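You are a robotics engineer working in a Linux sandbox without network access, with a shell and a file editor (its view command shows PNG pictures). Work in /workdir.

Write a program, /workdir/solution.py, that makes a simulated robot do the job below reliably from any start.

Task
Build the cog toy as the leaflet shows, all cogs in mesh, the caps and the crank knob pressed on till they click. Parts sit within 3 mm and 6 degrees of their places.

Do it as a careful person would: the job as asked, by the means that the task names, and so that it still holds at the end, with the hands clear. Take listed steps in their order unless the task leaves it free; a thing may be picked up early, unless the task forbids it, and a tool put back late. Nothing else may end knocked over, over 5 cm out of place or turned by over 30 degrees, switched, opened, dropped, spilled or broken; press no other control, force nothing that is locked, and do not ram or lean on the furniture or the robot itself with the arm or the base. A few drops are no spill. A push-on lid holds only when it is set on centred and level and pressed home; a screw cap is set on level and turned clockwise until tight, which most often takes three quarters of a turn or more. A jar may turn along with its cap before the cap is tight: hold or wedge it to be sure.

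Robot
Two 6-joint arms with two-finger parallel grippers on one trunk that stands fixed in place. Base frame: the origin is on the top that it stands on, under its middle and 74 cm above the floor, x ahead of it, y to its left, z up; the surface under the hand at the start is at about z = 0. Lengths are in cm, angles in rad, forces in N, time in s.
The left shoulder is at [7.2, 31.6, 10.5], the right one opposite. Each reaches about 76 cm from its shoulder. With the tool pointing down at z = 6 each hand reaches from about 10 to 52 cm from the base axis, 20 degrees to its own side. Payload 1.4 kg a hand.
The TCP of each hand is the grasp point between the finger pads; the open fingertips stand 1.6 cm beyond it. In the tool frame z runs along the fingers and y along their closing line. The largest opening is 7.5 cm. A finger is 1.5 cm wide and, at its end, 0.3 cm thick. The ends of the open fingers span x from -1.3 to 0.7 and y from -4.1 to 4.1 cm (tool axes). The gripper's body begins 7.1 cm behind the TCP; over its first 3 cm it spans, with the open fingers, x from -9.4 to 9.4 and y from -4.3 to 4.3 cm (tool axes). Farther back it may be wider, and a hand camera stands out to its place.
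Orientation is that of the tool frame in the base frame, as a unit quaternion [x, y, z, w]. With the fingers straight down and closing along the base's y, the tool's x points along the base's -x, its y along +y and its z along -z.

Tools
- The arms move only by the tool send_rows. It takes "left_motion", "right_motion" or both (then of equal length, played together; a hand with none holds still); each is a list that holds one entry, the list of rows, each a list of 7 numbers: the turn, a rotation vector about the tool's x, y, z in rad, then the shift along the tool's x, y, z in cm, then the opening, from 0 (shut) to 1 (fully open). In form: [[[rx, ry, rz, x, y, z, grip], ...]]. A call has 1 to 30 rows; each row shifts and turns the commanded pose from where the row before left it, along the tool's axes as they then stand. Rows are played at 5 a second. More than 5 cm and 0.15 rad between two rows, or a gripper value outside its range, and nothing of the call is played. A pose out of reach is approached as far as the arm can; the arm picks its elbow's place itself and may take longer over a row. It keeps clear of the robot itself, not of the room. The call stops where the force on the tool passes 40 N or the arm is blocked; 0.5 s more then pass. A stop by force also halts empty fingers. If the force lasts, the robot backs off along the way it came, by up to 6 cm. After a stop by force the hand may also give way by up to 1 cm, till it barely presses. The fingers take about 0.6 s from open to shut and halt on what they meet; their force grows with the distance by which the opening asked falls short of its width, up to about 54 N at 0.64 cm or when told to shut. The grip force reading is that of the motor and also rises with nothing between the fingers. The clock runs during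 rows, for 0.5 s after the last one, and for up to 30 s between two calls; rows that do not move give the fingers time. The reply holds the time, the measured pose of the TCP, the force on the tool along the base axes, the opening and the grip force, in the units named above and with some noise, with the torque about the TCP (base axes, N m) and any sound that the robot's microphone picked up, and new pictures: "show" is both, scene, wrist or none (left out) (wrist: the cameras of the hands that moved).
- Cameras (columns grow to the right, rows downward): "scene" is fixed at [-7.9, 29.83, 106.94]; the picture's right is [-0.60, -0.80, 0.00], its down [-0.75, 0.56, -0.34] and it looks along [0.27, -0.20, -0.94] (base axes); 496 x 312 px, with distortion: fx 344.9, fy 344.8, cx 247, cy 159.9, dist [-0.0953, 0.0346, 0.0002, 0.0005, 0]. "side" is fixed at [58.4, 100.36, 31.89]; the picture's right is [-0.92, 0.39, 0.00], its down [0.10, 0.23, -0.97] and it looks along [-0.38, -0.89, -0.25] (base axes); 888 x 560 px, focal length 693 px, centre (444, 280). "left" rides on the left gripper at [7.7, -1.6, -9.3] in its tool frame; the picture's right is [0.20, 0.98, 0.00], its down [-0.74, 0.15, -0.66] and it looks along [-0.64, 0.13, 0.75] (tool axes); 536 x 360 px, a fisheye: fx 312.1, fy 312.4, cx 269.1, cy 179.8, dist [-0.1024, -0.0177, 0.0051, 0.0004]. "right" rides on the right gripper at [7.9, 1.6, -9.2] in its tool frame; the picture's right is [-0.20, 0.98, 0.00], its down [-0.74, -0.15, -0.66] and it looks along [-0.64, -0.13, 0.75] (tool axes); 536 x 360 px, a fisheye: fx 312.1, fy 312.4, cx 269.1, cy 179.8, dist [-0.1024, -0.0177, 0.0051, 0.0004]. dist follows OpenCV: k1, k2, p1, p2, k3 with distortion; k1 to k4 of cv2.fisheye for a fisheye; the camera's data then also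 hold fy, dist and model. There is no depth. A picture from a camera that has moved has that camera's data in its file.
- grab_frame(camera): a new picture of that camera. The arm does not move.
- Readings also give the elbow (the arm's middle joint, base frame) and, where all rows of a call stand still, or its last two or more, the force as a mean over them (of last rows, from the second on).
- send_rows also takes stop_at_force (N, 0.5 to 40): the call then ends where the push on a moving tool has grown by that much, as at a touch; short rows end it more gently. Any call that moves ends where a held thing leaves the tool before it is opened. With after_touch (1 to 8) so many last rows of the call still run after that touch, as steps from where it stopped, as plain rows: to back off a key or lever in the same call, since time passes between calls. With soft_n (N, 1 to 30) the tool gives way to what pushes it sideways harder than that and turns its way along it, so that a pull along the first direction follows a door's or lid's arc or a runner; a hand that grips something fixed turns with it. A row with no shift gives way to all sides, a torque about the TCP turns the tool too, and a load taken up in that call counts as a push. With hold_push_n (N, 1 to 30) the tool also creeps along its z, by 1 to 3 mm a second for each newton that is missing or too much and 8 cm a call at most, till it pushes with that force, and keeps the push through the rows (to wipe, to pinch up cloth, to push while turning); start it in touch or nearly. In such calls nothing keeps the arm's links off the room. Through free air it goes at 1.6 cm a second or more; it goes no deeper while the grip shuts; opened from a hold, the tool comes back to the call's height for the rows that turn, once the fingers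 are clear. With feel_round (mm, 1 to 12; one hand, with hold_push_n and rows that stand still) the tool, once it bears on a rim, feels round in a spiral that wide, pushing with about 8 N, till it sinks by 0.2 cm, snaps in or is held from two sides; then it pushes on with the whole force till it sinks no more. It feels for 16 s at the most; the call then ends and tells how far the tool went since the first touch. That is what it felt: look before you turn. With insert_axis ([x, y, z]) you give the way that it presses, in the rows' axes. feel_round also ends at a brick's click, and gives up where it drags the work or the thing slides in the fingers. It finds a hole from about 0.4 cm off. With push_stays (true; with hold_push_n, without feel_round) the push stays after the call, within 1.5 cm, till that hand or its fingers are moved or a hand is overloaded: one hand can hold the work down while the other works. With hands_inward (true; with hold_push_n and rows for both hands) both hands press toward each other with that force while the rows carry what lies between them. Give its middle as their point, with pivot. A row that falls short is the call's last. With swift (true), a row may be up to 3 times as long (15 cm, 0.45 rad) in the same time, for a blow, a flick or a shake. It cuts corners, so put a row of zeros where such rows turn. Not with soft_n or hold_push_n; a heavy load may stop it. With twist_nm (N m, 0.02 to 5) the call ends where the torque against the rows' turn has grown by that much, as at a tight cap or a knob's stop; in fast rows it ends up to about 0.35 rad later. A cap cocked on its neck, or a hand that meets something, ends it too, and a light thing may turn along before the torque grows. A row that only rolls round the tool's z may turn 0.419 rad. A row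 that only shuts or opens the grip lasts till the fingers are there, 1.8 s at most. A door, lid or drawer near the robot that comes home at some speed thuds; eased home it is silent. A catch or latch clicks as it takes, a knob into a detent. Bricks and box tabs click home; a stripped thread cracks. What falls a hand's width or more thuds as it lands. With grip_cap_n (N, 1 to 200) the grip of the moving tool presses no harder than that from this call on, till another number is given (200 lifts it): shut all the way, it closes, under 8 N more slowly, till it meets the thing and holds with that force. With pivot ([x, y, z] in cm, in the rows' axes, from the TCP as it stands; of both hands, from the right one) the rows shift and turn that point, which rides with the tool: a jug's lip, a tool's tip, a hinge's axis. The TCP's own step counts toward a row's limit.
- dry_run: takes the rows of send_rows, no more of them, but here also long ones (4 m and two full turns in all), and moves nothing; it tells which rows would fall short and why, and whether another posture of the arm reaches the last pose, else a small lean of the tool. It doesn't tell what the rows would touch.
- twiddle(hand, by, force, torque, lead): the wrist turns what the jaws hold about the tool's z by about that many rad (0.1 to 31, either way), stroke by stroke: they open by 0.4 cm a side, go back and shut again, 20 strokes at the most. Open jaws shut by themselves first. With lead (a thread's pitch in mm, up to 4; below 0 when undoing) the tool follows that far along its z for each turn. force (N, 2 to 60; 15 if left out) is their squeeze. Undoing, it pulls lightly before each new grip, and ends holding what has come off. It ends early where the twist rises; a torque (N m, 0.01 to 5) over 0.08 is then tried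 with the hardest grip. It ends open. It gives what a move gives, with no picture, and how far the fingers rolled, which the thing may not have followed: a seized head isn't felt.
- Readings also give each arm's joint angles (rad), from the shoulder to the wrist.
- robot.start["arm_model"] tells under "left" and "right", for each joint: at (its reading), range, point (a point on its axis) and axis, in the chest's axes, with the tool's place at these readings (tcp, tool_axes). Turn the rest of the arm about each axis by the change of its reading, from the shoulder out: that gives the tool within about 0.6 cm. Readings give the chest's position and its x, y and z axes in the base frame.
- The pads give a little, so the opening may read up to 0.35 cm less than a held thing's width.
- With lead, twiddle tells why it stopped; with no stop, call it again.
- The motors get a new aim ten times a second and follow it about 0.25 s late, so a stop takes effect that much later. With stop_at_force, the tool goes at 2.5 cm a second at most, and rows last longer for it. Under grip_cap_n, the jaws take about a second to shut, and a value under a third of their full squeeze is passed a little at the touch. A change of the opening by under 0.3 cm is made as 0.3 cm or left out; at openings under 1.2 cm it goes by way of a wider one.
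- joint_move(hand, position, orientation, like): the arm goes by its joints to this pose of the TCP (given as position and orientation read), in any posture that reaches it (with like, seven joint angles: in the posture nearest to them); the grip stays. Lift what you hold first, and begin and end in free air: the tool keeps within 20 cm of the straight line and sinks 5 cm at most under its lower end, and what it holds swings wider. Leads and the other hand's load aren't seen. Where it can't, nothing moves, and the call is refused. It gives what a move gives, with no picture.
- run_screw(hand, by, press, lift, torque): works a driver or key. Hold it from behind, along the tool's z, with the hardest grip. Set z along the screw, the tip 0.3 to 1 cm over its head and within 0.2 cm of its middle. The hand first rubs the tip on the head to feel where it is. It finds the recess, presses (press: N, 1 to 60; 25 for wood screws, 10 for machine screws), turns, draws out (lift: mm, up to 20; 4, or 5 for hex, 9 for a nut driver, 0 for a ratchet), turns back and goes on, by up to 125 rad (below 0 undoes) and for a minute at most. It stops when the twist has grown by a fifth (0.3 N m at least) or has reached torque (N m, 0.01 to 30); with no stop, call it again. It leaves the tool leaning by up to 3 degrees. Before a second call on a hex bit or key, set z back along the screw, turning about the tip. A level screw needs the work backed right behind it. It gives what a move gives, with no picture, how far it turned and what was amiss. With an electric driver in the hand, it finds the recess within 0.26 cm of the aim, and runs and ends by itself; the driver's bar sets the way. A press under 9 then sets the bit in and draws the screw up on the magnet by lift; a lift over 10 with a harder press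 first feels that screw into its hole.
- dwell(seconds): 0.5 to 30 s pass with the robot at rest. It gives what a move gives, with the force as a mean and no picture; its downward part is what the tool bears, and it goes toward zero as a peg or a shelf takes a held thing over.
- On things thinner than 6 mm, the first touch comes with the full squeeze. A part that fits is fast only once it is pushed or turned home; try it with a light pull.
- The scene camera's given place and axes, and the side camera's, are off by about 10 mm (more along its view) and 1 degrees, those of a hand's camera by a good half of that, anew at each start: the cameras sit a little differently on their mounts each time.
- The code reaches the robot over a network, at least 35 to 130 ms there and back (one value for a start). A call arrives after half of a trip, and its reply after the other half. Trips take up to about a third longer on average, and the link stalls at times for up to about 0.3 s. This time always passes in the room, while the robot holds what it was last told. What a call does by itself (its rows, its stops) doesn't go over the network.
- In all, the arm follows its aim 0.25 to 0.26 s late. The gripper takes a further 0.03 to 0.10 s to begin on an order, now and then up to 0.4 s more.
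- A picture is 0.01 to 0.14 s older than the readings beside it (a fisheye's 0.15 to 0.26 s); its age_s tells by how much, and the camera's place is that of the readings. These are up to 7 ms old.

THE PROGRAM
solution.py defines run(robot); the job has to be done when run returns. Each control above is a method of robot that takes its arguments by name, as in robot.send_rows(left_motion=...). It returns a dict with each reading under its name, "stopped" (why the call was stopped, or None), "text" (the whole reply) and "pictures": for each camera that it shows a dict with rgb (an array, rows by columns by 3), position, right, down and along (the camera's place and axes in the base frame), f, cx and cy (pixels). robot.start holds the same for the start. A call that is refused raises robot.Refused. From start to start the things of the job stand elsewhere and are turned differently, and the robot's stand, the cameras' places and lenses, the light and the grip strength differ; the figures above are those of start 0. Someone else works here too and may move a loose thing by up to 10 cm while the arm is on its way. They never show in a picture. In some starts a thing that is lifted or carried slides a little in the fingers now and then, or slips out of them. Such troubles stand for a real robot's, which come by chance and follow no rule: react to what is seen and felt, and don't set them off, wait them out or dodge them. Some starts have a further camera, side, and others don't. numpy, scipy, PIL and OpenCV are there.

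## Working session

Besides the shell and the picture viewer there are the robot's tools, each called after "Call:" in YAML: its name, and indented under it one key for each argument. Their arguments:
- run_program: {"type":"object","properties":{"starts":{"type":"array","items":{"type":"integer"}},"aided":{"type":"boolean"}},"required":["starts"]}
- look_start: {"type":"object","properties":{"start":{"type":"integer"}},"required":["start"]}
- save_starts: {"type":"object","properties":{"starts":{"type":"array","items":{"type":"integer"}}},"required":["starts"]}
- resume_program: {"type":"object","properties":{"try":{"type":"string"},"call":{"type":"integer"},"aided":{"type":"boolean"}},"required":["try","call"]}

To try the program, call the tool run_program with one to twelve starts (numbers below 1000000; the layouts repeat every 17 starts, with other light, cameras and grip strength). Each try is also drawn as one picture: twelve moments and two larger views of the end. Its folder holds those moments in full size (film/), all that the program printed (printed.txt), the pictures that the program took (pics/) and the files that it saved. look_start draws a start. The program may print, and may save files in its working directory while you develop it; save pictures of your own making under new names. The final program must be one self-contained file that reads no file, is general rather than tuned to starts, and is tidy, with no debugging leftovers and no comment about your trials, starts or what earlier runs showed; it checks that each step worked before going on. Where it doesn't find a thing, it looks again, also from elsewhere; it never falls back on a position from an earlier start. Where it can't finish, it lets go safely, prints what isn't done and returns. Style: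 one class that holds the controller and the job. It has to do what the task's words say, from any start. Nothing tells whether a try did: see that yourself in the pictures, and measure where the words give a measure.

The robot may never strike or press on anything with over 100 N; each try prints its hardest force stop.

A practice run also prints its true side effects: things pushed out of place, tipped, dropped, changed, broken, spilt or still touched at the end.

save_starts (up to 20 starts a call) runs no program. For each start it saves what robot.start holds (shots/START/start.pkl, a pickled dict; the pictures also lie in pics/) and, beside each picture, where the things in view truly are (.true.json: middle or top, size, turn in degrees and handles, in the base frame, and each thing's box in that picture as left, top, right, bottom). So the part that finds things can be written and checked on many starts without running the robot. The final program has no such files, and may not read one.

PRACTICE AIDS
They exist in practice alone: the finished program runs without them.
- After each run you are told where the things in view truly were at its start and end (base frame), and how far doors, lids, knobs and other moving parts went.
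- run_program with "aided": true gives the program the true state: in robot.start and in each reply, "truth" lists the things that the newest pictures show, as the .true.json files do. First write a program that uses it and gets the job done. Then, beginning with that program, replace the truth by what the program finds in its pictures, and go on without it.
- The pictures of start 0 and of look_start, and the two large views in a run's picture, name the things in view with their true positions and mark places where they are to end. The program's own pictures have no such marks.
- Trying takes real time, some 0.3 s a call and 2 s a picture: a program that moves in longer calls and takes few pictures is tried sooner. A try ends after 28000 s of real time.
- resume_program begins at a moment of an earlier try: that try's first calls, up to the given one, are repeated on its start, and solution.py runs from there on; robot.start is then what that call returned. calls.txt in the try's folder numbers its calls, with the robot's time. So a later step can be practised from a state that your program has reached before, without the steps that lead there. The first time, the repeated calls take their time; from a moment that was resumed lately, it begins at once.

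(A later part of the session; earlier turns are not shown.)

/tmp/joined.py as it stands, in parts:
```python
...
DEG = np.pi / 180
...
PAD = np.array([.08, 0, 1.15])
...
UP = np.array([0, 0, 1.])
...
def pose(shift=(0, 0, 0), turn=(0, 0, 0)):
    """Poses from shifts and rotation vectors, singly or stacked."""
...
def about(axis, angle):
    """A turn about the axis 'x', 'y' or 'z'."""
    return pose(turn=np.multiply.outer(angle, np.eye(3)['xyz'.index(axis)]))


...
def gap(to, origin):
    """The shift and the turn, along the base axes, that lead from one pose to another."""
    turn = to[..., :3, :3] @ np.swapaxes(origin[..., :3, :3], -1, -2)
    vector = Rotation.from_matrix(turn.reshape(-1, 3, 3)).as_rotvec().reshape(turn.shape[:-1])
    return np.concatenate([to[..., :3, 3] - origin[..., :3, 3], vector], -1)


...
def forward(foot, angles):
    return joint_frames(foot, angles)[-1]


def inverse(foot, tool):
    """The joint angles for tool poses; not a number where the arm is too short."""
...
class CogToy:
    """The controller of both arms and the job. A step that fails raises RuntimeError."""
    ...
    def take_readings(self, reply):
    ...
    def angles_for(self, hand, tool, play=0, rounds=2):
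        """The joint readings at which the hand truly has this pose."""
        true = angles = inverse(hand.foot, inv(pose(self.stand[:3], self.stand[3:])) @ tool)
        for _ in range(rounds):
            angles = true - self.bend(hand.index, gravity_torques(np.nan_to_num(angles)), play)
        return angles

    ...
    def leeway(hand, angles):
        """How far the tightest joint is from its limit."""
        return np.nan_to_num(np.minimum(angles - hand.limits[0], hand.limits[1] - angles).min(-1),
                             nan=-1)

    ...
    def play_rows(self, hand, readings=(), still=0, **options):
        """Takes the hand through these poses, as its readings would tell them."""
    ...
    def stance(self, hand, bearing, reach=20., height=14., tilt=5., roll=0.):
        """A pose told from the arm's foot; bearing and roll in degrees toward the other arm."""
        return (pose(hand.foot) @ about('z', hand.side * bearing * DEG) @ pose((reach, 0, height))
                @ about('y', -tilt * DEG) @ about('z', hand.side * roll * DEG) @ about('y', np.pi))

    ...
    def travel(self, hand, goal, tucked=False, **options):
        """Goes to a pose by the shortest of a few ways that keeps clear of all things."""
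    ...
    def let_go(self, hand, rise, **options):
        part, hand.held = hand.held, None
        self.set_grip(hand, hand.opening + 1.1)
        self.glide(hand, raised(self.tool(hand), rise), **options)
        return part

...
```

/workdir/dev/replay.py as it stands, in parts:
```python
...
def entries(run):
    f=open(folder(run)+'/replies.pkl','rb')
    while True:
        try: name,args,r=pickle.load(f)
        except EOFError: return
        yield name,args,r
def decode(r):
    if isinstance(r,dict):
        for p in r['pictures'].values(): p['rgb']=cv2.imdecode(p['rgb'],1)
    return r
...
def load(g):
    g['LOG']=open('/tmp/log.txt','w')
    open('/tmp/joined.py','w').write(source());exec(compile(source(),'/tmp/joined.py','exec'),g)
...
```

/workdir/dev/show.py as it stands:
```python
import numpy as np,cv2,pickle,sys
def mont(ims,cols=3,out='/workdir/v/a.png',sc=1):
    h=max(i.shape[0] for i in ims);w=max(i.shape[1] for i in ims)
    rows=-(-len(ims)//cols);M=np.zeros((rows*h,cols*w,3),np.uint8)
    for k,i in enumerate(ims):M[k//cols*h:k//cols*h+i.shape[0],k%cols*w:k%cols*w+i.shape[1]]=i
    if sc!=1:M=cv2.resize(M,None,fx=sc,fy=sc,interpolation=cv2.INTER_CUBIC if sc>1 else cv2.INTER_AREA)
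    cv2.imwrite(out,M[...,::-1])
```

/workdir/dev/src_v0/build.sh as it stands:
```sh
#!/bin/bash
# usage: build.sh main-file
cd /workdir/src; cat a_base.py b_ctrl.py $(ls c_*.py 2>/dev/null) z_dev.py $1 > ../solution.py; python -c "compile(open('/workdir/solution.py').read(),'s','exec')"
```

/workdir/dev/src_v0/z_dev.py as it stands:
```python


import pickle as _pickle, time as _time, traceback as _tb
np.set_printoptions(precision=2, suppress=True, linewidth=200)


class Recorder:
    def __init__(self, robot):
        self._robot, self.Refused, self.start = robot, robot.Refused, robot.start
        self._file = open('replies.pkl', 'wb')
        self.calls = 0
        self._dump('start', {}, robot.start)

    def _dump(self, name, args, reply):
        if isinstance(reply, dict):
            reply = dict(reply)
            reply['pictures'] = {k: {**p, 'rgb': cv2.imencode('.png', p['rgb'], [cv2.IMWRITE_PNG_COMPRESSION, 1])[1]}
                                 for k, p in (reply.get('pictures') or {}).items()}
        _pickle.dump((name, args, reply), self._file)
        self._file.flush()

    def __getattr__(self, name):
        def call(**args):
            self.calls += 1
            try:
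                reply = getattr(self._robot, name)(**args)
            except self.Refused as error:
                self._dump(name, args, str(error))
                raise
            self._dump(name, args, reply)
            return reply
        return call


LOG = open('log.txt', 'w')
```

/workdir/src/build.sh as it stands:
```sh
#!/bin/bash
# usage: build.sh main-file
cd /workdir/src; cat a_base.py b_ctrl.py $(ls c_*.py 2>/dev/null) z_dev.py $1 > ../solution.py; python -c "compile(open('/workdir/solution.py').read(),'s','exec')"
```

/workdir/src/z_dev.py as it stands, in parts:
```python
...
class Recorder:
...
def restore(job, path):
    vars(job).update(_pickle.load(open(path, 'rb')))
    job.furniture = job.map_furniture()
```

```bash
cd /workdir/runs/012_start4; grep -n "new\|survey\|==\|TROUBLE\|REPLY\|gone" log.txt | sed 's/np.float..//g; s/array//g' | cut -c1-170 | awk 'NR<24 || NR>52'; tail -40 log.txt | sed 's/np.float..//g; s/array//g' | cut -c1-200
```

```text
24:22   new green cog [ 30.02 108.8    1.31] upright 0.7 False
25:22   new tall spacer [39.06 14.87  1.21] upright 0.97 False
26:22   new cap [32.96 81.75  0.39] upright 0.86 False
27:22   new cap [44.6  15.16  0.73] upright 1.0 False
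28:22   new yellow cog [34.87 30.01  1.42] upright 0.77 False
29:22   new cap [18.05 23.04  0.73] upright 1.0 False
30:22   new blue cog [25.81 14.73  1.07] upright 0.94 False
31:22   new cap [18.14 -2.58  0.73] upright 1.0 False
32:22   new short spacer [ 53.84 -42.72   0.43] upright 0.77 False
33:22   new green cog [ 25.18 -52.54   1.12] upright 0.93 False
34:22   new short spacer [ 34.88 -33.11   0.52] upright 0.88 False
35:22   new cap [ 34.93 -37.44   0.74] upright 0.97 False
36:22   new cap [ 46.51 -29.91   0.73] upright 1.0 False
37:22   new knob [ 42.9  -57.38   0.83] lying 0.98 False
38:22   new purple cog [ 19.08 -36.11   1.13] upright 0.93 False
39:22   new short spacer [40.34 10.14  0.42] upright 0.97 False
40:22   new short spacer [35.83  5.55  0.48] upright 0.95 False
41:22   new red cog [ 14.44 -16.88   1.1 ] upright 0.86 False
42:22 survey [('green cog', 'upright', [29.5, 108.5], 0.7), ('tall spacer', 'upright', [38.8, 15.1], 6.5), ('cap', 'upright', [32.1, 81.1], 0.9), ('cap', 'upright', [44.2
43:22 == short spacer 1 free (([ 35.08, -33.05,   0.  ]), 'upright', (0.1)) right board tilts 0 0
50:27 == short spacer 1 held (([ 35.02, -33.03,   3.08]), 'upright', (0.0)) right board tilts 0 0
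62:35 == short spacer 2 free (([35.75,  5.79,  0.  ]), 'upright', (0.5)) right board tilts 0 0
69:40 == short spacer 2 held (([35.83,  5.72,  3.12]), 'upright', (0.0)) right board tilts 1 0
372:221 == cap 3 free (([13.52, -6.05,  0.  ]), 'upright', (0.0)) right board tilts 0 0
380:227 == cap 3 held (([13.33, -6.04,  3.1 ]), 'upright', (0.0)) right board tilts 0 0
393:233   REPLY {'stopped': 'stopped in row 5 (right hand): it sank and bears again, or is held from two sides; the commanded pose is now the measured one', 'the right to
403:236 == cap 4 free (([32.09, 81.07,  0.  ]), 'upright', (3.3)) left [13.5 -6.   0. ] tilts 30 30
413:245 TROUBLE the fingers missed the cap
417:248 == cap 4 free (([31.99, 81.41,  0.04]), 'upright', (3.3)) left [13.5 -6.   0. ] tilts 30 30
420:249   new cap [26.5  90.8   1.45] lying 0.75 True
421:249   new cap [31.42 85.19  0.82] upright 0.7 True
422:249 TROUBLE no hand can take the cap
423:249 TROUBLE no hand can take the cap
424:249 TROUBLE no hand can take the cap
425:249 TROUBLE no hand can take the cap
229     purple cog turned -0.0 0.85 150
229     red cog turned 0.0 0.93 178
229   board 0.85 888 [ 0.01  0.02  0.03 -0.    0.   -0.  ] [0.02 0.01 0.02]
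230   glide [-0.11  0.08 -0.38] miss [ 0.08 -0.16  0.06] [ 0.03  0.13 -0.25] F [-0.2, -0.3, 0.6]
231   glide [-0.08  0.16 -0.36] miss [ 0.05 -0.07 -0.01] [ 0.03  0.13 -0.25] F [0.4, 1.1, 1.0]
232   glide [ 0.    0.   -1.04] miss [-0.03  0.05  0.06] [-0.14  0.08 -0.  ] F [0.5, 1.4, 3.3]
233   REPLY {'stopped': 'stopped in row 5 (right hand): it sank and bears again, or is held from two sides; the commanded pose is now the measured one', 'the right tool went since the first touch': [-
234   pressed 16 [ 0.06 -0.06  0.07]
236   glide [0.   0.   2.38] miss [ 0.01  0.05 -0.38] [-0.09  0.32  0.08] F [-0.5, -0.3, -0.4]
236     yellow cog turned -0.0 0.92 165
236     blue cog turned -0.1 0.89 135
236     green cog turned -0.3 0.89 61
236     purple cog turned -0.0 0.83 145
236     red cog turned 0.0 0.88 179
236   board 0.84 935 [ 0.    0.01  0.03  0.    0.   -0.  ] [0.01 0.01 0.02]
236   check ((1.0), 38, ([-0.01, -0.01,  0.09, -0.  , -0.  , -0.  ]))
236 == cap 4 free (([32.09, 81.07,  0.  ]), 'upright', (3.3)) left [13.5 -6.   0. ] tilts 30 30
236 travel right [ 19.43 -43.43  14.  ] way 1 rows 11 1.35 1.04
237 travel left [31.95 80.58  5.64] way 1 rows 11 3.8 1.2
238   hover ((0.6), 38, ([-0.1 ,  0.35,  0.07,  0.  , -0.  ,  0.  ]), ([0.02, 0.11, 0.08])) [ 0.01 -0.01]
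239   glide [-0.22  0.55 -2.79] miss [0.25 0.37 0.68] [ 1.3  -0.62  0.07] F [0.7, -0.5, 1.9]
240   glide [-0.25 -0.37 -1.48] miss [0.26 0.49 1.37] [ 1.85 -1.25  0.21] F [0.3, -0.2, 5.5]
241   glide [-0.26 -0.49 -1.37] miss [0.26 0.5  1.31] [ 1.44 -1.27  0.13] F [-1.3, -2.3, 6.6]
242   glide [-0.26 -0.5  -1.31] miss [0.27 0.51 1.22] [ 1.69 -1.35  0.05] F [-0.3, -1.0, 9.1]
243   glide [-0.27 -0.51 -1.22] miss [0.27 0.46 1.16] [ 1.7  -1.2   0.16] F [-1.4, -2.6, 10.6]
244   gripped 0.0
245 TROUBLE the fingers missed the cap
246   glide [0. 0. 2.] miss [-0.15 -0.15 -1.89] [-1.22  0.67 -0.02] F [2.2, -1.2, 4.2]
247   glide [0. 0. 2.] miss [-1.28 -1.01 -1.95] [-3.79  3.31  0.76] F [-0.3, -1.3, 0.5]
248   glide [0. 0. 2.] miss [-0.48 -0.18 -0.26] [-1.09  1.04  0.14] F [-0.1, -2.2, 0.1]
248 == cap 4 free (([31.99, 81.41,  0.04]), 'upright', (3.3)) left [13.5 -6.   0. ] tilts 30 30
248 travel left [31.63 81.06  5.68] way 1 rows 5 2.06 1.2
249   hover ((0.39), 38, ([ 0.02,  0.05,  0.01,  0.  , -0.  ,  0.  ]), ([0.08, 0.09, 0.08])) [ 0.09 -0.09]
249   new cap [26.5  90.8   1.45] lying 0.75 True
249   new cap [31.42 85.19  0.82] upright 0.7 True
249 TROUBLE no hand can take the cap
249 TROUBLE no hand can take the cap
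249 TROUBLE no hand can take the cap
249 TROUBLE no hand can take the cap
249 travel left [19.43 43.45 14.  ] way 1 rows 11 4.31 1.2
```

```bash
cd /workdir/runs/012_start4; grep -n "new\|==\|TROUBLE\|gone\|hover" log.txt | sed 's/np.float..//g; s/array//g' | cut -c1-150 | grep -v " held " | sed -n '19,75p'
```

```text
43:22 == short spacer 1 free (([ 35.08, -33.05,   0.  ]), 'upright', (0.1)) right board tilts 0 0
45:23   hover ((0.82), 73, ([ 0.02,  0.  ,  0.13,  0.  , -0.  ,  0.  ]), ([0.04, 0.01, 0.07])) [ 3. -3.]
62:35 == short spacer 2 free (([35.75,  5.79,  0.  ]), 'upright', (0.5)) right board tilts 0 0
64:36   hover ((0.83), 72, ([ 0.14, -0.05,  0.19,  0.  ,  0.  , -0.  ]), ([0.03, 0.03, 0.07])) [ 1. -1.]
81:48 == short spacer 3 free (([ 54.01, -42.55,   0.  ]), 'upright', (1.2)) right board tilts 0 0
83:49   hover ((0.88), 72, ([ 0.19, -0.07,  0.02,  0.  , -0.  , -0.  ]), ([0.01, 0.04, 0.07])) [ 4. -4.]
100:61 == short spacer 4 free (([40.2 , 10.37,  0.  ]), 'upright', (2.0)) right board tilts 20 20
102:62   hover ((0.84), 73, ([-0.23, -0.18,  0.2 ,  0.  , -0.  ,  0.  ]), ([0.04, 0.05, 0.06])) [ 3. -3.]
123:78 == tall spacer 0 free (([38.8 , 15.14,  0.  ]), 'upright', (0.6)) left board tilts 10 10
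126:80   hover ((0.82), 73, ([-0.15, -0.01,  0.07, -0.  , -0.  , -0.  ]), ([0.06, 0.01, 0.07])) [ 7. -7.]
144:93 == green cog 2 free (([ 25.44, -52.54,   0.  ]), 'upright', (0.1)) right board tilts 0 0
147:95   hover ((0.84), 161, ([ 0.03,  0.04,  0.02, -0.  ,  0.  , -0.  ]), ([0.01, 0.03, 0.05])) [0. 0.]
165:107 == yellow cog 1 free (([34.63, 30.24,  0.  ]), 'upright', (1.3)) left board tilts 10 10
168:109   hover ((0.9), 209, ([-0.02,  0.06,  0.05,  0.  , -0.  ,  0.  ]), ([0.03, 0.01, 0.04])) [3.68 1.68]
188:122 == blue cog 3 free (([25.61, 14.99,  0.  ]), 'upright', (1.2)) right board tilts 0 0
191:125   hover ((0.83), 177, ([ 0.01, -0.1 , -0.04, -0.  ,  0.  ,  0.  ]), ([0.02, 0.01, 0.05])) [0. 0.]
214:138 == purple cog 4 free (([ 19.23, -36.08,   0.  ]), 'upright', (0.1)) right board tilts 0 0
216:139   hover ((0.83), 161, ([ 0.03,  0.05,  0.05, -0.  ,  0.  ,  0.  ]), ([0.01, 0.03, 0.05])) [0. 0.]
242:153 == red cog 0 free (([ 14.5 , -16.77,   0.  ]), 'upright', (0.4)) right board tilts 0 0
244:154   hover ((0.79), 238, ([ 0.04,  0.03, -0.01,  0.  ,  0.  ,  0.  ]), ([0.02, 0.01, 0.04])) [ 1.58 -0.75]
265:167 == cap 0 free (([18.16, -2.29,  0.  ]), 'upright', (0.3)) right board tilts 0 0
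267:168   hover ((0.97), 38, ([ 0.01,  0.08, -0.02, -0.  , -0.  , -0.  ]), ([0.01, 0.05, 0.08])) [ 0.43 -0.43]
295:181 == cap 1 free (([ 46.65, -29.73,   0.  ]), 'upright', (0.2)) right board tilts 0 0
297:182   hover ((1.0), 38, ([ 0.01,  0.19, -0.02,  0.  , -0.  ,  0.  ]), ([0.03, 0.03, 0.09])) [ 0.54 -0.54]
325:195 == cap 2 free (([ 35.14, -37.29,   0.  ]), 'upright', (0.1)) right board tilts 0 0
327:196   hover ((0.97), 38, ([ 0.1 ,  0.15, -0.  ,  0.  , -0.  ,  0.  ]), ([0.04, 0.02, 0.08])) [ 0.49 -0.49]
355:209 == cap 3 free (([44.17, 15.48,  0.  ]), 'upright', (2.2)) left [13.5 -6.   0. ] tilts 0 0
358:211   hover ((0.3), 38, ([-0.04,  0.01,  0.  , -0.  ,  0.  , -0.  ]), ([0.03, 0.06, 0.09])) [ 0.68 -0.68]
359:211 == cap 3 free (([17.78, 23.3 ,  0.  ]), 'upright', (2.1)) left [13.5 -6.   0. ] tilts 0 0
361:212   hover ((0.95), 38, ([ 0.04,  0.07,  0.01, -0.  , -0.  ,  0.  ]), ([0.05, 0.02, 0.08])) [ 0.82 -0.82]
372:221 == cap 3 free (([13.52, -6.05,  0.  ]), 'upright', (0.0)) right board tilts 0 0
375:223   hover ((0.97), 38, ([-0.07,  0.07, -0.03, -0.  ,  0.  ,  0.  ]), ([0.02, 0.04, 0.08])) [ 1.18 -1.18]
403:236 == cap 4 free (([32.09, 81.07,  0.  ]), 'upright', (3.3)) left [13.5 -6.   0. ] tilts 30 30
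406:238   hover ((0.6), 38, ([-0.1 ,  0.35,  0.07,  0.  , -0.  ,  0.  ]), ([0.02, 0.11, 0.08])) [ 0.01 -0.01]
413:245 TROUBLE the fingers missed the cap
417:248 == cap 4 free (([31.99, 81.41,  0.04]), 'upright', (3.3)) left [13.5 -6.   0. ] tilts 30 30
419:249   hover ((0.39), 38, ([ 0.02,  0.05,  0.01,  0.  , -0.  ,  0.  ]), ([0.08, 0.09, 0.08])) [ 0.09 -0.09]
420:249   new cap [26.5  90.8   1.45] lying 0.75 True
421:249   new cap [31.42 85.19  0.82] upright 0.7 True
422:249 TROUBLE no hand can take the cap
423:249 TROUBLE no hand can take the cap
424:249 TROUBLE no hand can take the cap
425:249 TROUBLE no hand can take the cap
```

```bash
cd /workdir/runs/012_start3; grep -n "TROUBLE\|reach\|gone\|== knob" log.txt | sed 's/np.float..//g; s/array//g' | cut -c1-190; n=$(grep -n "== knob" log.txt | head -1 | cut -d: -f1); sed -n "$n,+95p" log.txt | grep -v turned | sed 's/np.float..//g; s/array//g; s/the commanded pose is now the measured one//' | cut -c1-300
```

```text
44:23   REPLY {'left hand out of reach, approached as far as the arm can': "row 9 (row 9: the arm would meet the robot's body; short by 0.5 cm and 0.017 rad)"} opening 3.6
45:23 TROUBLE left hand out of reach, approached as far as the arm can
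191:122   REPLY {'left hand out of reach, approached as far as the arm can': "row 1 (row 1: the arm would meet the robot's body; short by 0.6 cm and 0.0 rad)"} opening 4.11
193:122 TROUBLE left hand out of reach, approached as far as the arm can
433:246 == knob 0 free (([48.43, 19.09,  0.83]), 'lying', (46.6)) left [26.  -3.   0.9] tilts 0 0
440:251 == knob 0 held (([48.42, 19.23,  3.3 ]), 'lying', (46.4)) left [26.  -3.   0.9] tilts 1 0
443:252   gone knob [30.75 -7.45  0.92]
447:256 == knob 0 free (([25.94, -3.01,  0.9 ]), 'lying', (6.5)) right [12.   10.13  0.17] tilts 25 54
455:263 == knob 0 held (([25.45, -2.94,  4.05]), 'lying', (5.3)) right [12.   10.13  0.17] tilts 25 54
461:268 == knob 0 free (([12.13, 10.77,  0.  ]), 'upright', (0.2)) left board tilts 0 0
469:274 == knob 0 held (([12.08, 10.27,  3.18]), 'upright', (0.2)) left board tilts 0 0
554:313 TROUBLE the knob does not go on
557:315 == knob 0 held (([32.01, 26.03, 10.69]), 'upright', (0.2)) left board tilts 1 1
644:356 TROUBLE the knob does not go on
646:357 == knob 0 held (([32.15, 25.75,  8.74]), 'upright', (0.2)) left board tilts 2 2
724:399 TROUBLE the knob does not go on
726:400 == knob 0 held (([32.3 , 25.81,  8.69]), 'upright', (0.3)) left board tilts 2 2
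813:441 TROUBLE the knob does not go on
246 == knob 0 free (([48.43, 19.09,  0.83]), 'lying', (46.6)) left [26.  -3.   0.9] tilts 0 0
246 travel left [46.83 16.48  5.18] way 2 rows 15 2.2 0.97
247   hover ((1.0), 48, ([ 0.18, -0.01, -0.12, -0.  ,  0.  , -0.03]), ([0.02, 0.04, 0.07])) [ 0.45 -0.45]
248   glide [ 0.28  0.14 -3.26] miss [ 0.2  -0.13  0.05] [-0.01 -0.13  0.64] F [0.0, 0.0, 0.2]
249   glide [-0.2   0.13 -0.85] miss [ 0.01 -0.05  0.13] [0.   0.12 0.22] F [-0.4, 0.1, 2.1]
250   gripped 1.66
251   glide [0.  0.  3.5] miss [-0.21  0.16 -0.89] [ 0.01  0.8  -0.01] F [-0.5, 0.3, 0.2]
251 == knob 0 held (([48.42, 19.23,  3.3 ]), 'lying', (46.4)) left [26.  -3.   0.9] tilts 1 0
251 travel left [22.9  -3.01  5.49] way 2 rows 11 3.48 1.2
252   held [((1.0), 17, ([-0.04, -0.02,  0.04, -0.  ,  0.  , -0.  ])), ((1.0), 17, ([-0.06, -0.02,  0.07,  0.  , -0.  ,  0.  ]))]
252   gone knob [30.75 -7.45  0.92]
253   glide [-0.4  -0.21 -3.15] miss [-0.03  0.08  0.02] [-0.1  -0.28 -0.15] F [0.2, -0.5, 0.5]
254   glide [ 0.    0.   -0.92] miss [-0.03 -0.08  0.04] [-0.12  0.   -0.  ] F [0.3, 0.6, 0.4]
256   glide [0.  0.  3.5] miss [-0.14  0.19 -0.63] [ 0.82  0.6  -0.07] F [0.5, -0.7, -0.5]
256 == knob 0 free (([25.94, -3.01,  0.9 ]), 'lying', (6.5)) right [12.   10.13  0.17] tilts 25 54
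256 travel left [19.45 43.43 14.  ] way 2 rows 19 2.6 1.17
257 travel right [22.24 -3.    5.35] way 1 rows 31 1.96 1.2
259   hover ((0.96), 83, ([-0.38,  0.2 , -0.05,  0.  ,  0.  ,  0.  ]), ([0.  , 0.01, 0.05])) [ 0.62 -0.62]
260   glide [-0.44  0.22 -2.99] miss [ 0.13  0.03 -0.22] [ 0.04 -0.14  0.19] F [-0.1, -0.5, 0.8]
261   glide [-0.13 -0.03 -0.58] miss [-0.04 -0.05  0.05] [-0.21 -0.14  0.3 ] F [0.4, 0.9, 0.5]
262   gripped 1.66
263   glide [0.  0.  3.5] miss [-0.12 -0.03 -0.3 ] [-0.57  0.1   0.04] F [0.2, -0.3, -0.7]
263 == knob 0 held (([25.45, -2.94,  4.05]), 'lying', (5.3)) right [12.   10.13  0.17] tilts 25 54
263 travel right [11.99  9.84  7.52] way 1 rows 18 -41.37 -41.6
264   held [((0.94), 34, ([ 0.05, -0.15,  0.02, -0.01, -0.  ,  0.  ])), ((0.82), 71, ([-0.08, -0.14,  0.42, -0.01,  0.05,  0.  ]))]
265   glide [-0.04  0.05 -2.99] miss [0.08 0.05 0.35] [ 0.76  0.43 -0.02] F [0.1, -0.4, 1.1]
266   glide [ 0.    0.   -1.25] miss [0.06 0.19 0.16] [ 0.2  -0.1  -0.14] F [1.1, 0.4, 1.7]
268   glide [0.  0.  3.5] miss [-0.11 -0.1  -0.77] [-0.74  0.17 -0.03] F [-0.8, 0.6, 0.0]
268 == knob 0 free (([12.13, 10.77,  0.  ]), 'upright', (0.2)) left board tilts 0 0
268 travel right [ 19.45 -43.45  14.  ] way 1 rows 22 1.36 1.2
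269 travel left [12.15 10.69  7.5 ] way 1 rows 17 2.17 1.2
270   hover ((1.0), 48, ([-0.03, -0.42, -0.07, -0.  , -0.  , -0.  ]), ([0.02, 0.04, 0.08])) [ 0.62 -0.62]
271   glide [ 0.17 -0.55 -2.77] miss [-0.02 -0.28  0.22] [-0.48  0.01 -0.12] F [0.2, -0.9, 0.9]
272   glide [ 0.02  0.28 -1.02] miss [-0.12  0.05 -0.03] [ 0.    0.07 -0.07] F [-0.3, 0.1, 0.2]
273   gripped 1.65
274   glide [0.  0.  3.5] miss [ 0.05 -0.06 -0.25] [ 0.06 -0.15  0.02] F [-0.5, 1.1, -0.8]
274 == knob 0 held (([12.08, 10.27,  3.18]), 'upright', (0.2)) left board tilts 0 0
274 travel left [32.25 26.3  12.12] way 2 rows 13 1.32 1.2
276   glide [ 0.24  0.31 -0.73] miss [0.15 0.04 0.19] [-0.05 -0.21  0.27] F [0.8, 0.4, 0.7]
276   held [((0.96), 26, ([-0.04, -0.08,  0.12, -0.  , -0.01, -0.  ])), ((0.92), 26, ([-0.17, -0.06,  0.35, -0.  ,  0.  , -0.  ]))]
276   board 0.77 853 [ 0.    0.   -0.01 -0.    0.01  0.  ] [0.02 0.01 0.02]
277   glide [-0.09  0.07 -0.49] miss [ 0.03  0.01 -0.05] [-0.05  0.04  0.  ] F [0.3, 0.1, -0.7]
278   glide [-0.03 -0.01 -0.25] miss [ 0.07 -0.04  0.07] [-0.06 -0.07  0.12] F [0.2, -1.4, -0.2]
279   glide [ 0.    0.   -1.22] miss [ 0.04  0.03 -0.09] [-0.  0.  0.] F [-0.3, -0.4, 0.6]
280   REPLY {'the left tool went since the first touch': [-0.04, -0.08, -0.06]} opening 1.65
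280   pressed 16 [ 0.15 -0.08 -0.2 ]
281   REPLY {'the left tool went since the first touch': [-0.03, -0.01, 0.0]} opening 1.65
281   pressed 28 [ 0.13 -0.08 -0.2 ]
282   glide [0.   0.   2.75] miss [ 0.14  0.07 -1.43] [0.01 0.69 0.4 ] F [0.1, -1.0, -0.6]
283   glide [-0.19 -0.01  0.83] miss [-0.11  0.05 -0.07] [0.12 0.44 0.19] F [-0.5, -0.4, -0.7]
283   held [((0.86), 26, ([ 0.02,  0.02, -0.03,  0.  , -0.  ,  0.  ])), ((0.86), 26, ([ 0.1 ,  0.01, -0.2 , -0.  , -0.02, -0.  ]))]
283   board 0.75 854 [-0.09  0.    0.02  0.    0.01  0.  ] [0.02 0.01 0.02]
284   glide [ 0.   -0.15 -0.32] miss [0.11 0.03 0.3 ] [-0.13  0.05  0.12] F [0.1, 0.5, 1.0]
285   glide [-0.11 -0.03 -0.6 ] miss [ 0.    0.   -0.01] [-0.15  0.2   0.11] F [0.0, 0.8, 0.1]
286   glide [ 0.    0.   -1.14] miss [ 0.01 -0.03  0.03] [ 0.21 -0.23  0.01] F [0.7, -1.0, 0.4]
287   REPLY {'the left tool went since the first touch': [-0.04, -0.04, -0.06]} opening 1.65
287   pressed 16 [ 0.19 -0.03 -0.17]
288   REPLY {'the left tool went since the first touch': [-0.02, 0.0, -0.01]} opening 1.65
288   pressed 28 [ 0.17 -0.04 -0.18]
289   glide [0.   0.   2.73] miss [-0.01 -0.05 -1.14] [-0.01  0.54  0.25] F [-2.3, 0.3, -0.2]
290   glide [-0.07  0.07  0.54] miss [ 0.04  0.07 -0.14] [ 0.19  0.37 -0.07] F [-0.1, 0.1, -0.5]
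290   held [((0.88), 26, ([ 0.05,  0.01, -0.01, -0.  , -0.  , -0.  ])), ((0.88), 26, ([ 0.09,  0.  , -0.09, -0.  , -0.01, -0.  ]))]
290   board 0.76 860 [-0.06  0.03 -0.    0.    0.    0.  ] [0.02 0.01 0.02]
291   glide [-0.07 -0.13 -0.29] miss [-0.    0.09  0.09] [0.31 0.38 0.03] F [0.8, 0.1, 1.0]
292   glide [ 0.   -0.09 -0.39] miss [-0.09  0.03 -0.04] [0.12 0.11 0.1 ] F [0.4, 0.1, 0.9]
293   glide [ 0.09 -0.03  0.  ] miss [-0.04  0.05 -0.  ] [ 0.12 -0.01  0.15] F [0.8, 0.0, 0.0]
294   glide [ 0.    0.   -1.11] miss [ 0.09 -0.01  0.04] [-0.11 -0.44  0.08] F [0.5, 0.1, 0.9]
295   REPLY {'the left tool went since the first touch': [-0.03, -0.02, -0.06]} opening 1.65
295   pressed 16 [ 0.17 -0.04 -0.16]
296   REPLY {'the left tool went since the first touch': [-0.04, -0.01, -0.01]} opening 1.65
296   pressed 28 [ 0.15  0.04 -0.16]
297   glide [0.   0.   2.71] miss [ 0.05  0.02 -1.16] [0.19 0.78 0.44] F [-1.8, 0.3, -0.2]
298   glide [-0.09 -0.1   0.56] miss [ 0.01  0.09 -0.16] [-0.04  0.67  0.18] F [-1.0, -0.3, -0.3]
298   held [((0.88), 26, ([-0.02, -0.01, -0.03,  0.  ,  0.  ,  0.  ])), ((0.88), 26, ([ 0.02, -0.01, -0.1 ,  0.  , -0.01,  0.  ]))]
298   board 0.76 862 [-0.07  0.06  0.01  0.    0.    0.  ] [0.02 0.01 0.02]
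299   glide [-0.09 -0.09 -0.26] miss [-0.02  0.12 -0.06] [0.12 0.21 0.01] F [0.5, 0.0, -0.5]
```

```bash
cd /workdir/dev; cat > t_v.py <<'E'
from replay import *
from show import *
import itertools
run=sys.argv[1];want=[int(c) for c in sys.argv[2:]];ims={}
for i,(n,a,r) in enumerate(itertools.islice(entries(run),max(want)+1)):
    if i in want:
        r=decode(r);ims[i]=list(r['pictures'].values())[0]['rgb'].copy();cv2.putText(ims[i],str(i),(5,15),0,.5,(255,255,0))
mont([ims[i] for i in want],3 if len(want)>4 else 2,sc=1 if len(want)>4 else 1.4)
E
python t_v.py 012_start3 259 270 276 283; python - <<'E'
from replay import *
for i,(n,a,r) in enumerate(entries('012_start3')):
    if i in (276,280,281,283):
        print(i,r['text'][-700:] if i in(280,281) else '',[ (t['name'],t['centre'],t['yaw']) for t in r.get('truth',{}) if 'red' in t['name'] or 'knob' in t['name']] if isinstance(r.get('truth'),list) else r.get('truth'))
E
```

```text
276  [('red cog', [29.3, 28.6, 5.5], -41.0)]
280 
left_grasp_force: 59.0
left_joint angles: [0.101, 0.178, 0.0, 1.772, 1.262, 1.557, 0.112]
left_elbow: [12.59, 29.32, 36.5]
right_position: [19.7, -42.73, 13.59]
right_orientation: [0.397, 0.917, 0.002, 0.032]
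right_force: [0.4, 0.0, -0.6]
right_mean force: [0.18, 0.03, -0.21]
right_moment: [0.0, -0.01, -0.04]
right_opening: 2.76
right_grasp_force: 0.1
right_joint angles: [-0.782, -0.209, 0.0, 1.962, 1.332, 1.543, 0.035]
right_elbow: [3.48, -27.5, 36.33]
left joints allow a turn about the tool's z of: [2.269, -1.92]
the left tool went since the first touch: [-0.04, -0.08, -0.06]
chest position: [0.01, -0.01, 10.49]
chest axes: [[1.0, 0.0, 0.0001], [0.0, 1.0, 0.0001], [-0.0001, -0.0001, 1.0]] [('red cog', [29.3, 28.6, 5.5], -41.0)]
281  1.65
left_grasp_force: 59.4
left_joint angles: [0.096, 0.173, 0.0, 1.777, 1.257, 1.552, 0.11]
left_elbow: [12.5, 29.38, 36.48]
right_position: [19.7, -42.74, 13.62]
right_orientation: [0.397, 0.917, 0.002, 0.032]
right_force: [0.6, 0.6, 0.3]
right_mean force: [0.11, 0.0, -0.11]
right_moment: [-0.02, -0.04, 0.01]
right_opening: 2.76
right_grasp_force: 0.1
right_joint angles: [-0.782, -0.209, 0.0, 1.96, 1.332, 1.543, 0.035]
right_elbow: [3.48, -27.5, 36.33]
left joints allow a turn about the tool's z of: [2.269, -1.92]
the left tool went since the first touch: [-0.03, -0.01, 0.0]
chest position: [0.01, -0.01, 10.49]
chest axes: [[1.0, 0.0, 0.0001], [0.0, 1.0, 0.0001], [-0.0001, -0.0001, 1.0]] [('red cog', [29.3, 28.6, 5.5], -42.0)]
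283  [('red cog', [29.3, 28.6, 5.5], -42.0)]
```

View /workdir/v/a.png

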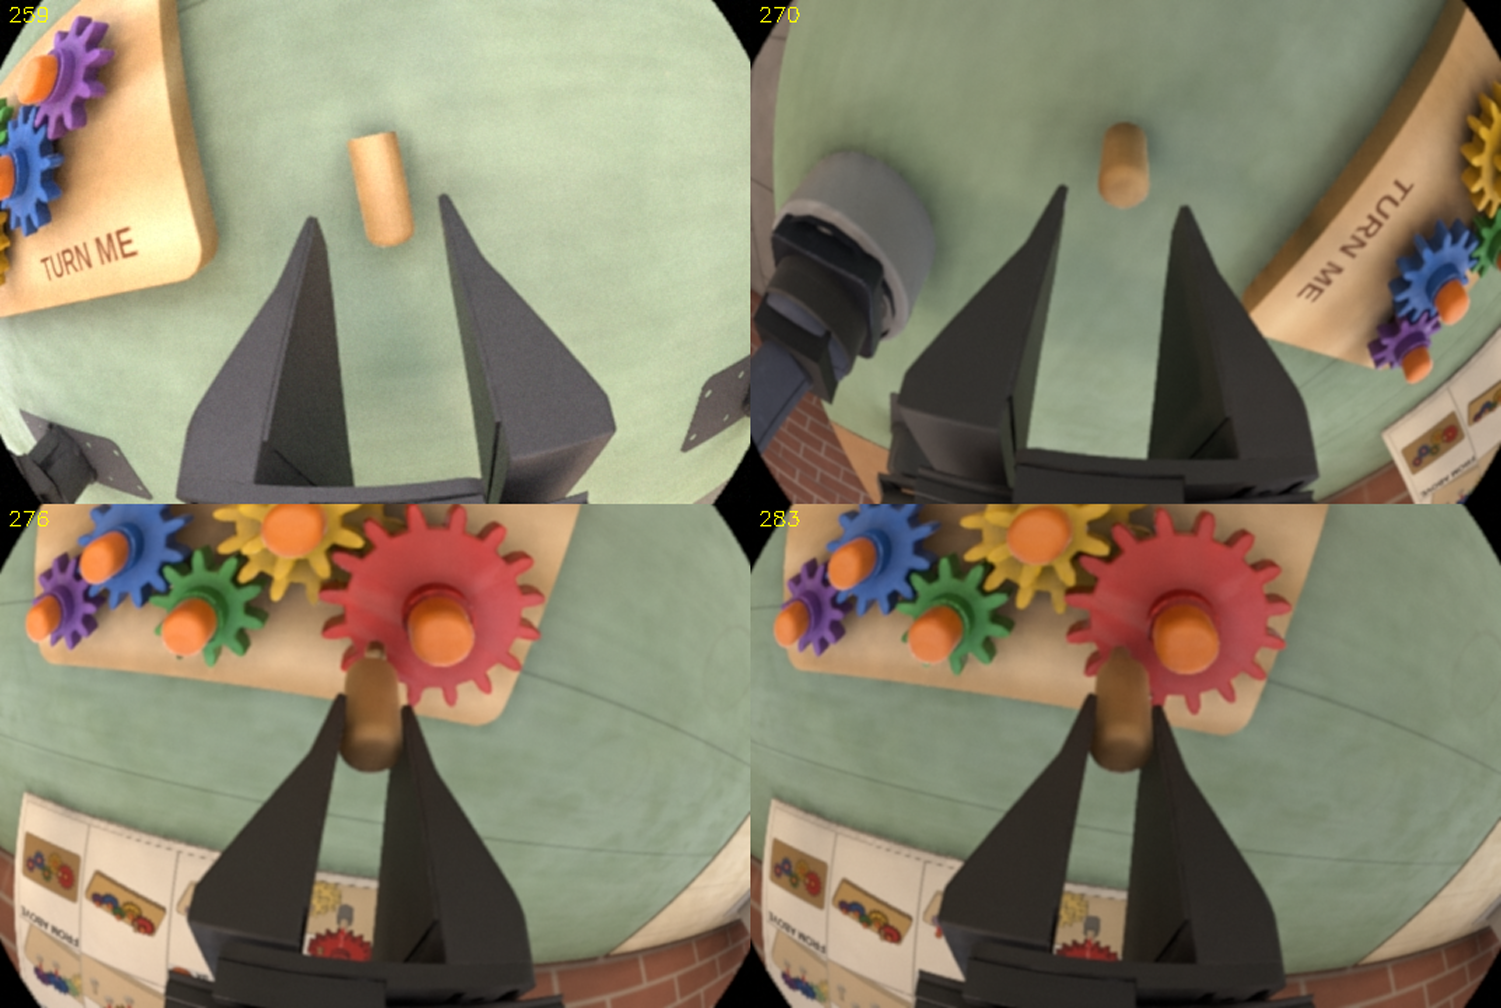

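```bash
cd /workdir/dev; python - <<'E'
from replay import *
import collections,re
D=pickle.load(open('/workdir/runs/011_start2/dry.pkl','rb'))
print(len(D));C=collections.Counter(re.sub(r'-?\d+\.?\d*','N',t)[:330] for h,T,t in D)
for k,v in C.most_common(14):print(v,repr(k))
for i,(n,a,r) in enumerate(entries('011_start2')):
    if n=='dry_run' and 'short' in r['text']:print({k:v for k,v in r.items()});break
E
ls /workdir/runs/012_start3/ | tr '\n' ' ' | cut -c1-900; sed -n '276,282p' /workdir/runs/012_start3/calls.txt | cut -c1-200
```

```text
230
78 "right hand would fall short: row N, N, N (row N: the arm would meet the robot's body; short by N cm and N rad; no clear posture reaches the last pose from here)"
52 "right hand would fall short: row N, N, N (row N: the arm would meet the robot's body; short by N cm and N rad; no clear posture reaches the last pose from here; it does with the tool turned by [N, N, N] rad about the base axes)"
21 'every row is in reach'
10 "right hand would fall short: row N, N (row N: the arm would meet the robot's body; short by N cm and N rad; no clear posture reaches the last pose from here)"
9 "left hand would fall short: row N, N (row N: the arm would meet the robot's body; short by N cm and N rad; no clear posture reaches the last pose from here)"
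7 "left hand would fall short: row N, N, N (row N: the arm would meet the robot's body; short by N cm and N rad; no clear posture reaches the last pose from here)"
7 "left hand would fall short: row N, N, N (row N: the arm would meet the robot's body; short by N cm and N rad; no clear posture reaches the last pose from here; it does with the tool turned by [N, N, N] rad about the base axes)"
6 "right hand would fall short: row N, N (row N: the arm would meet the robot's body; short by N cm and N rad; no clear posture reaches the last pose from here; it does with the tool turned by [N, N, N] rad about the base axes)"
6 "right hand would fall short: row N (row N: the arm would meet the robot's body; short by N cm and N rad; no clear posture reaches the last pose from here; it does with the tool turned by [N, N, N] rad about the base axes)"
4 "right hand would fall short: row N, N, N, N (row N: the arm would meet the robot's body; short by N cm and N rad; no clear posture reaches the last pose from here)"
3 "right hand would fall short: row N (row N: the arm would meet the robot's body; short by N cm and N rad; another posture of the arm reaches the last pose)"
2 'left hand would fall short: row N, N, N (row N: the arm would meet the other arm; short by N cm and N rad; no clear posture reaches the last pose from here)'
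2 "right hand would fall short: row N, N, N (row N: the arm would meet the robot's body; short by N cm and N rad; another posture of the arm reaches the last pose)"
2 'right hand would fall short: row N, N, N (row N: joint N at its end (N is at the shoulder); short by N cm and N rad; no clear posture reaches the last pose from here; it does with the tool turned by [N, N, N] rad about the base axes)'
calls.txt film film.png log.txt pics printed.txt replies.pkl solution.py state_105.pkl state_110.pkl state_120.pkl state_124.pkl state_129.pkl state_139.pkl state_145.pkl state_157.pkl state_163.pkl state_172.pkl state_177.pkl state_186.pkl state_191.pkl state_201.pkl state_206.pkl state_218.pkl state_22.pkl state_223.pkl state_23.pkl state_232.pkl state_237.pkl state_246.pkl state_251.pkl state_256.pkl state_263.pkl state_268.pkl state_274.pkl state_28.pkl state_315.pkl state_357.pkl state_36.pkl state_400.pkl state_41.pkl state_52.pkl state_57.pkl state_65.pkl state_70.pkl state_78.pkl state_83.pkl state_92.pkl state_97.pkl 
276 523.5 s send_rows
277 524.7 s send_rows
278 525.6 s send_rows
279 527.6 s send_rows
280 544.9 s send_rows
281 561.7 s send_rows
282 563.0 s send_rows
```

```bash
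cd /workdir/src; cat > m_dry.py <<'E'


def run(robot):
    job = CogToy(Recorder(robot))
    fresh = job.hands
    restore(job, '/workdir/runs/012_start3/state_274.pkl')
    job.take_readings(robot.start)
    hand = job.hands[0]
    hand.grip = 0.
    for force in (10, 14, 18, 24, 30):
        down = [float(each) for each in -job.tool(hand)[2, :3]]
        before = job.tool(hand)
        try:
            job.play_rows(hand, still=8, hold_push_n=force, insert_axis=down)
        except robot.Refused as e:
            print('refused', e)
            job.play_rows(hand, still=8, hold_push_n=force)
        print(force, job.reply['time'], job.reply.get('heard'), job.reply['stopped'], gap(job.tool(hand), before), job.reply['left_force'], hand.held.pose[:3, 3])
        if job.clicks > 5 or job.reply.get('heard'):
            break
    job.play_rows(hand, still=3)
    print('after', job.reply['left_force'], hand.held.pose[:3, 3])
    job.let_go(hand, 4, still=3, show='wrist')
    print([t for t in job.reply.get('truth', []) if 'red' in t['name'] or 'knob' in t['name']])
    for hand in job.hands:
        job.travel(hand, job.stance(hand, -90, 19), True)
    out, rng, t0 = [], np.random.default_rng(0), _time.time()
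    while _time.time() - t0 < 700 and len(out) < 4000:
        hand = job.hands[rng.integers(2)]
        own = rng.random() < .5
        bearing = rng.uniform(-110, 110) * DEG
        spot = (hand.foot if own else 0) + rng.uniform(6.5, 17 if own else 20) * np.array([np.cos(bearing), np.sin(bearing), 0]) + UP * (.5 + 9 * rng.random() ** 2)
        tool = pose(spot) @ about('z', rng.uniform(0, 6.3)) @ about('x', rng.choice([0, 0, -.25, .25])) @ about('y', np.pi - rng.uniform(-28, 50) * DEG) @ pose(-PAD)
        q = inverse(hand.foot, tool)
        if job.leeway(hand, q) < .02:
            continue
        grip = rng.choice([.28, .5, .5, .85])
        folded = job.angles_for(hand, job.stance(hand, 0))
        poses = np.array([hand.reading, forward(hand.foot, np.r_[-hand.side * .8, folded[1:]]), forward(hand.foot, np.r_[0, folded[1:]]), tool])
        steps = np.roll(gap(inv(poses[:-1]) @ poses[1:], np.eye(4)), 3, 1)
        r = robot.dry_run(**{hand.name + '_motion': [[[*map(float, s), float(grip)] for s in steps]]})
        out.append((hand.name, own, tool, grip, r['text']))
        if len(out) == 1: print(r)
    print(len(out))
    _pickle.dump(out, open('dry.pkl', 'wb'))
E
./build.sh m_dry.py
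```

```text
(no output)
```

Call:
resume_program:
  try: "012_start3"
  call: 279
  aided: true

```text
start 3: the program ran to its end; ended at 651 s after 2658 calls; force stops 0; side effects: none; picture: runs/013_start3/film.png
truly, at the start (base frame, cm): cog board middle [28.8, 19.7, 3.7], turned -88.0 degrees; red cog middle [18.7, -3.3, 1.1], turned -100.0 degrees; tall spacer middle [19.6, 48.5, 1.2], turned 132.0 degrees; yellow cog middle [44.8, 30.1, 1.4], turned 127.0 degrees; short spacer middle [36.7, 58.8, 0.5], turned 144.0 degrees; green cog middle [12.6, -16.7, 1.1], turned 49.0 degrees; short spacer middle [37.5, 52.6, 0.5], turned 180.0 degrees; blue cog middle [8.0, 44.8, 1.1], turned -14.0 degrees; short spacer middle [39.4, -0.2, 0.5], turned 115.0 degrees; purple cog middle [51.3, -11.3, 1.1], turned -170.0 degrees; short spacer middle [12.8, 18.2, 0.5], turned -161.0 degrees; axle cap middle [44.9, 40.5, 0.8], turned 120.0 degrees; axle cap middle [8.8, 55.1, 0.8], turned -174.0 degrees; axle cap middle [25.8, 52.1, 0.8], turned 178.0 degrees; axle cap middle [29.4, -7.7, 0.8], turned -26.0 degrees; axle cap middle [40.9, 9.8, 0.8], turned 137.0 degrees
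truly, at the end (base frame, cm): cog board middle [28.8, 19.8, 3.7], turned -88.0 degrees; red cog middle [29.3, 28.6, 5.5], turned -41.0 degrees; tall spacer middle [29.3, 28.6, 3.2], turned 79.0 degrees; yellow cog middle [26.9, 23.0, 4.3], turned 170.0 degrees; short spacer middle [31.7, 9.9, 2.5], turned -5.0 degrees; green cog middle [31.7, 19.2, 4.0], turned 83.0 degrees; short spacer middle [31.7, 19.2, 2.5], turned 123.0 degrees; blue cog middle [28.7, 14.6, 4.0], turned -160.0 degrees; short spacer middle [28.6, 14.5, 2.5], turned 23.0 degrees; purple cog middle [31.8, 9.9, 4.0], turned -131.0 degrees; axle cap middle [28.6, 14.6, 5.9], turned 19.0 degrees; axle cap middle [29.3, 28.6, 7.4], turned 111.0 degrees; axle cap middle [26.9, 23.0, 6.4], turned 120.0 degrees; axle cap middle [31.7, 9.9, 5.9], turned -115.0 degrees; axle cap middle [31.7, 19.2, 5.9], turned 78.0 degrees; crank knob middle [31.4, 26.8, 7.6], turned -4.0 degrees
.2], 'yaw': -41.0, 'tilt': 0, 'foot_top_z': [4.4, 6.6]}]
{'stopped': None, 'text': "right hand would fall short: row 3 (row 3: the arm would meet the robot's body; short by 11.2 cm and 0.297 rad; no clear posture reaches the last pose from here)", 'right hand would fall short': "row 3 (row 3: the arm would meet the robot's body; short by 11.2 cm and 0.297 rad; no clear posture reaches the last pose from here)", 'truth': [{'name': 'cog board', 'centre': [28.8, 19.8, 3.7], 'size': [29.6, 16.0, 7.5], 'yaw': -88.0, 'tilt': 0, 'foot_top_z': [0.0, 7.5]}, {'name': 'red cog', 'centre': [29.3, 28.6, 5.5], 'size': [8.8, 8.8, 2.2], 'yaw': -41.0, 'tilt': 0, 'foot_top_z': [4.4, 6.6]}, {'name': 'tall spacer', 'centre': [29.3, 28.6, 3.2], 'size': [2.0, 2.0, 2.4], 'yaw': 79.0, 'tilt': 0, 'foot_top_z': [2.0, 4.4]}, {'name': 'yellow cog', 'centre':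 [26.9, 23.0, 4.3], 'size': [7.8, 7.7, 2.7], 'yaw': 170.0, 'tilt': 0, 'foot_top_z': [2.9, 5.6]}, {'name': 'short spacer', 'centre': [31.7, 9.9, 2.5], 'size': [2.0, 2.0, 0.9], 'yaw': -5.0, 'tilt': 0, 'foot_top_z': [2.0, 2.9]}, {'name': 'green cog', 'centre': [31.7, 19.2, 4.0], 'size': [5.8, 5.6, 2.2], 'yaw': 83.0, 'tilt': 0, 'foot_top_z': [2.9, 5.1]}, {'name': 'short spacer', 'centre': [31.7, 19.2, 2.5], 'size': [2.0, 2.0, 0.9], 'yaw': 123.0, 'tilt': 0, 'foot_top_z': [2.0, 2.9]}, {'name': 'blue cog', 'centre': [28.7, 14.6, 4.0], 'size': [6.8, 6.8, 2.2], 'yaw': -160.0, 'tilt': 0, 'foot_top_z': [2.9, 5.1]}, {'name': 'short spacer', 'centre': [28.6, 14.5, 2.5], 'size': [2.0, 2.0, 0.9], 'yaw': 23.0, 'tilt': 0, 'foot_top_z': [2.0, 2.9]}, {'name': 'purple cog', 'centre': [31.8, 9.9, 4.0], 'size': [5.8, 5.6, 2.2], 'yaw': -131.0, 'tilt': 0, 'foot_top_z': [2.9, 5.1]}, {'name': 'short spacer', 'centre': [26.9, 23.0, 2.5], 'size': [2.0, 2.0, 0.9], 'yaw': -160.0, 'tilt': 0, 'foot_top_z': [2.0, 2.9]}, {'name': 'axle cap', 'centre': [28.6, 14.6, 5.9], 'size': [2.1, 2.1, 1.5], 'yaw': 19.0, 'tilt': 0, 'foot_top_z': [5.2, 6.7]}, {'name': 'axle cap', 'centre': [29.3, 28.6, 7.4], 'size': [2.1, 2.1, 1.5], 'yaw': 111.0, 'tilt': 0, 'foot_top_z': [6.7, 8.2]}, {'name': 'axle cap', 'centre': [26.9, 23.0, 6.4], 'size': [2.1, 2.1, 1.5], 'yaw': 120.0, 'tilt': 0, 'foot_top_z': [5.7, 7.2]}, {'name': 'axle cap', 'centre': [31.7, 9.9, 5.9], 'size': [2.1, 2.1, 1.5], 'yaw': -115.0, 'tilt': 0, 'foot_top_z': [5.2, 6.7]}, {'name': 'axle cap', 'centre': [31.7, 19.2, 5.9], 'size': [2.1, 2.1, 1.5], 'yaw': 78.0, 'tilt': 0, 'foot_top_z': [5.2, 6.7]}], 'pictures': {}}
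2651
```

```bash
cd /workdir/runs/013_start3; cut -c1-400 printed.txt | head -8; cat log.txt | cut -c1-250 | head; cd /workdir/dev; python t_v.py 013_start3 $(python - <<'E'
from replay import *
for i,(n,a,r) in enumerate(entries('013_start3')):
    if i>12:break
    if i and r['pictures']:print(i)
E
)
```

```text
10 529.7 None None [-0.05  0.01 -0.2  -0.   -0.02  0.  ] [2.0, 0.7, 8.3] [32.48 26.36  5.48]
14 531.9 snap None [-0.02 -0.02 -0.08 -0.   -0.01  0.  ] [2.7, -0.3, 12.0] [32.49 26.33  5.4 ]
after [1.7, -0.2, 12.2] [32.49 26.32  5.4 ]
[{'name': 'red cog', 'centre': [29.3, 28.6, 5.5], 'size': [8.8, 8.8, 2.2], 'yaw': -41.0, 'tilt': 0, 'foot_top_z': [4.4, 6.6]}]
{'stopped': None, 'text': "right hand would fall short: row 3 (row 3: the arm would meet the robot's body; short by 11.2 cm and 0.297 rad; no clear posture reaches the last pose from here)", 'right hand would fall short': "row 3 (row 3: the arm would meet the robot's body; short by 11.2 cm and 0.297 rad; no clear posture reaches the last pose from here)", 'truth': [{'name': 'cog board', 'centre': 
2651
2   REPLY {'heard': 'snap'} opening 1.65
5   glide [0. 0. 4.] miss [-0.03 -0.02 -1.04] [-0.01  0.46 -0.12] F [1.2, 0.8, -0.8]
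5 travel left [ 6.01 48.99 14.  ] way 3 rows 15 0.76 0.2
6 travel right [  6.01 -49.01  14.  ] way 3 rows 9 12.07 1.2
```

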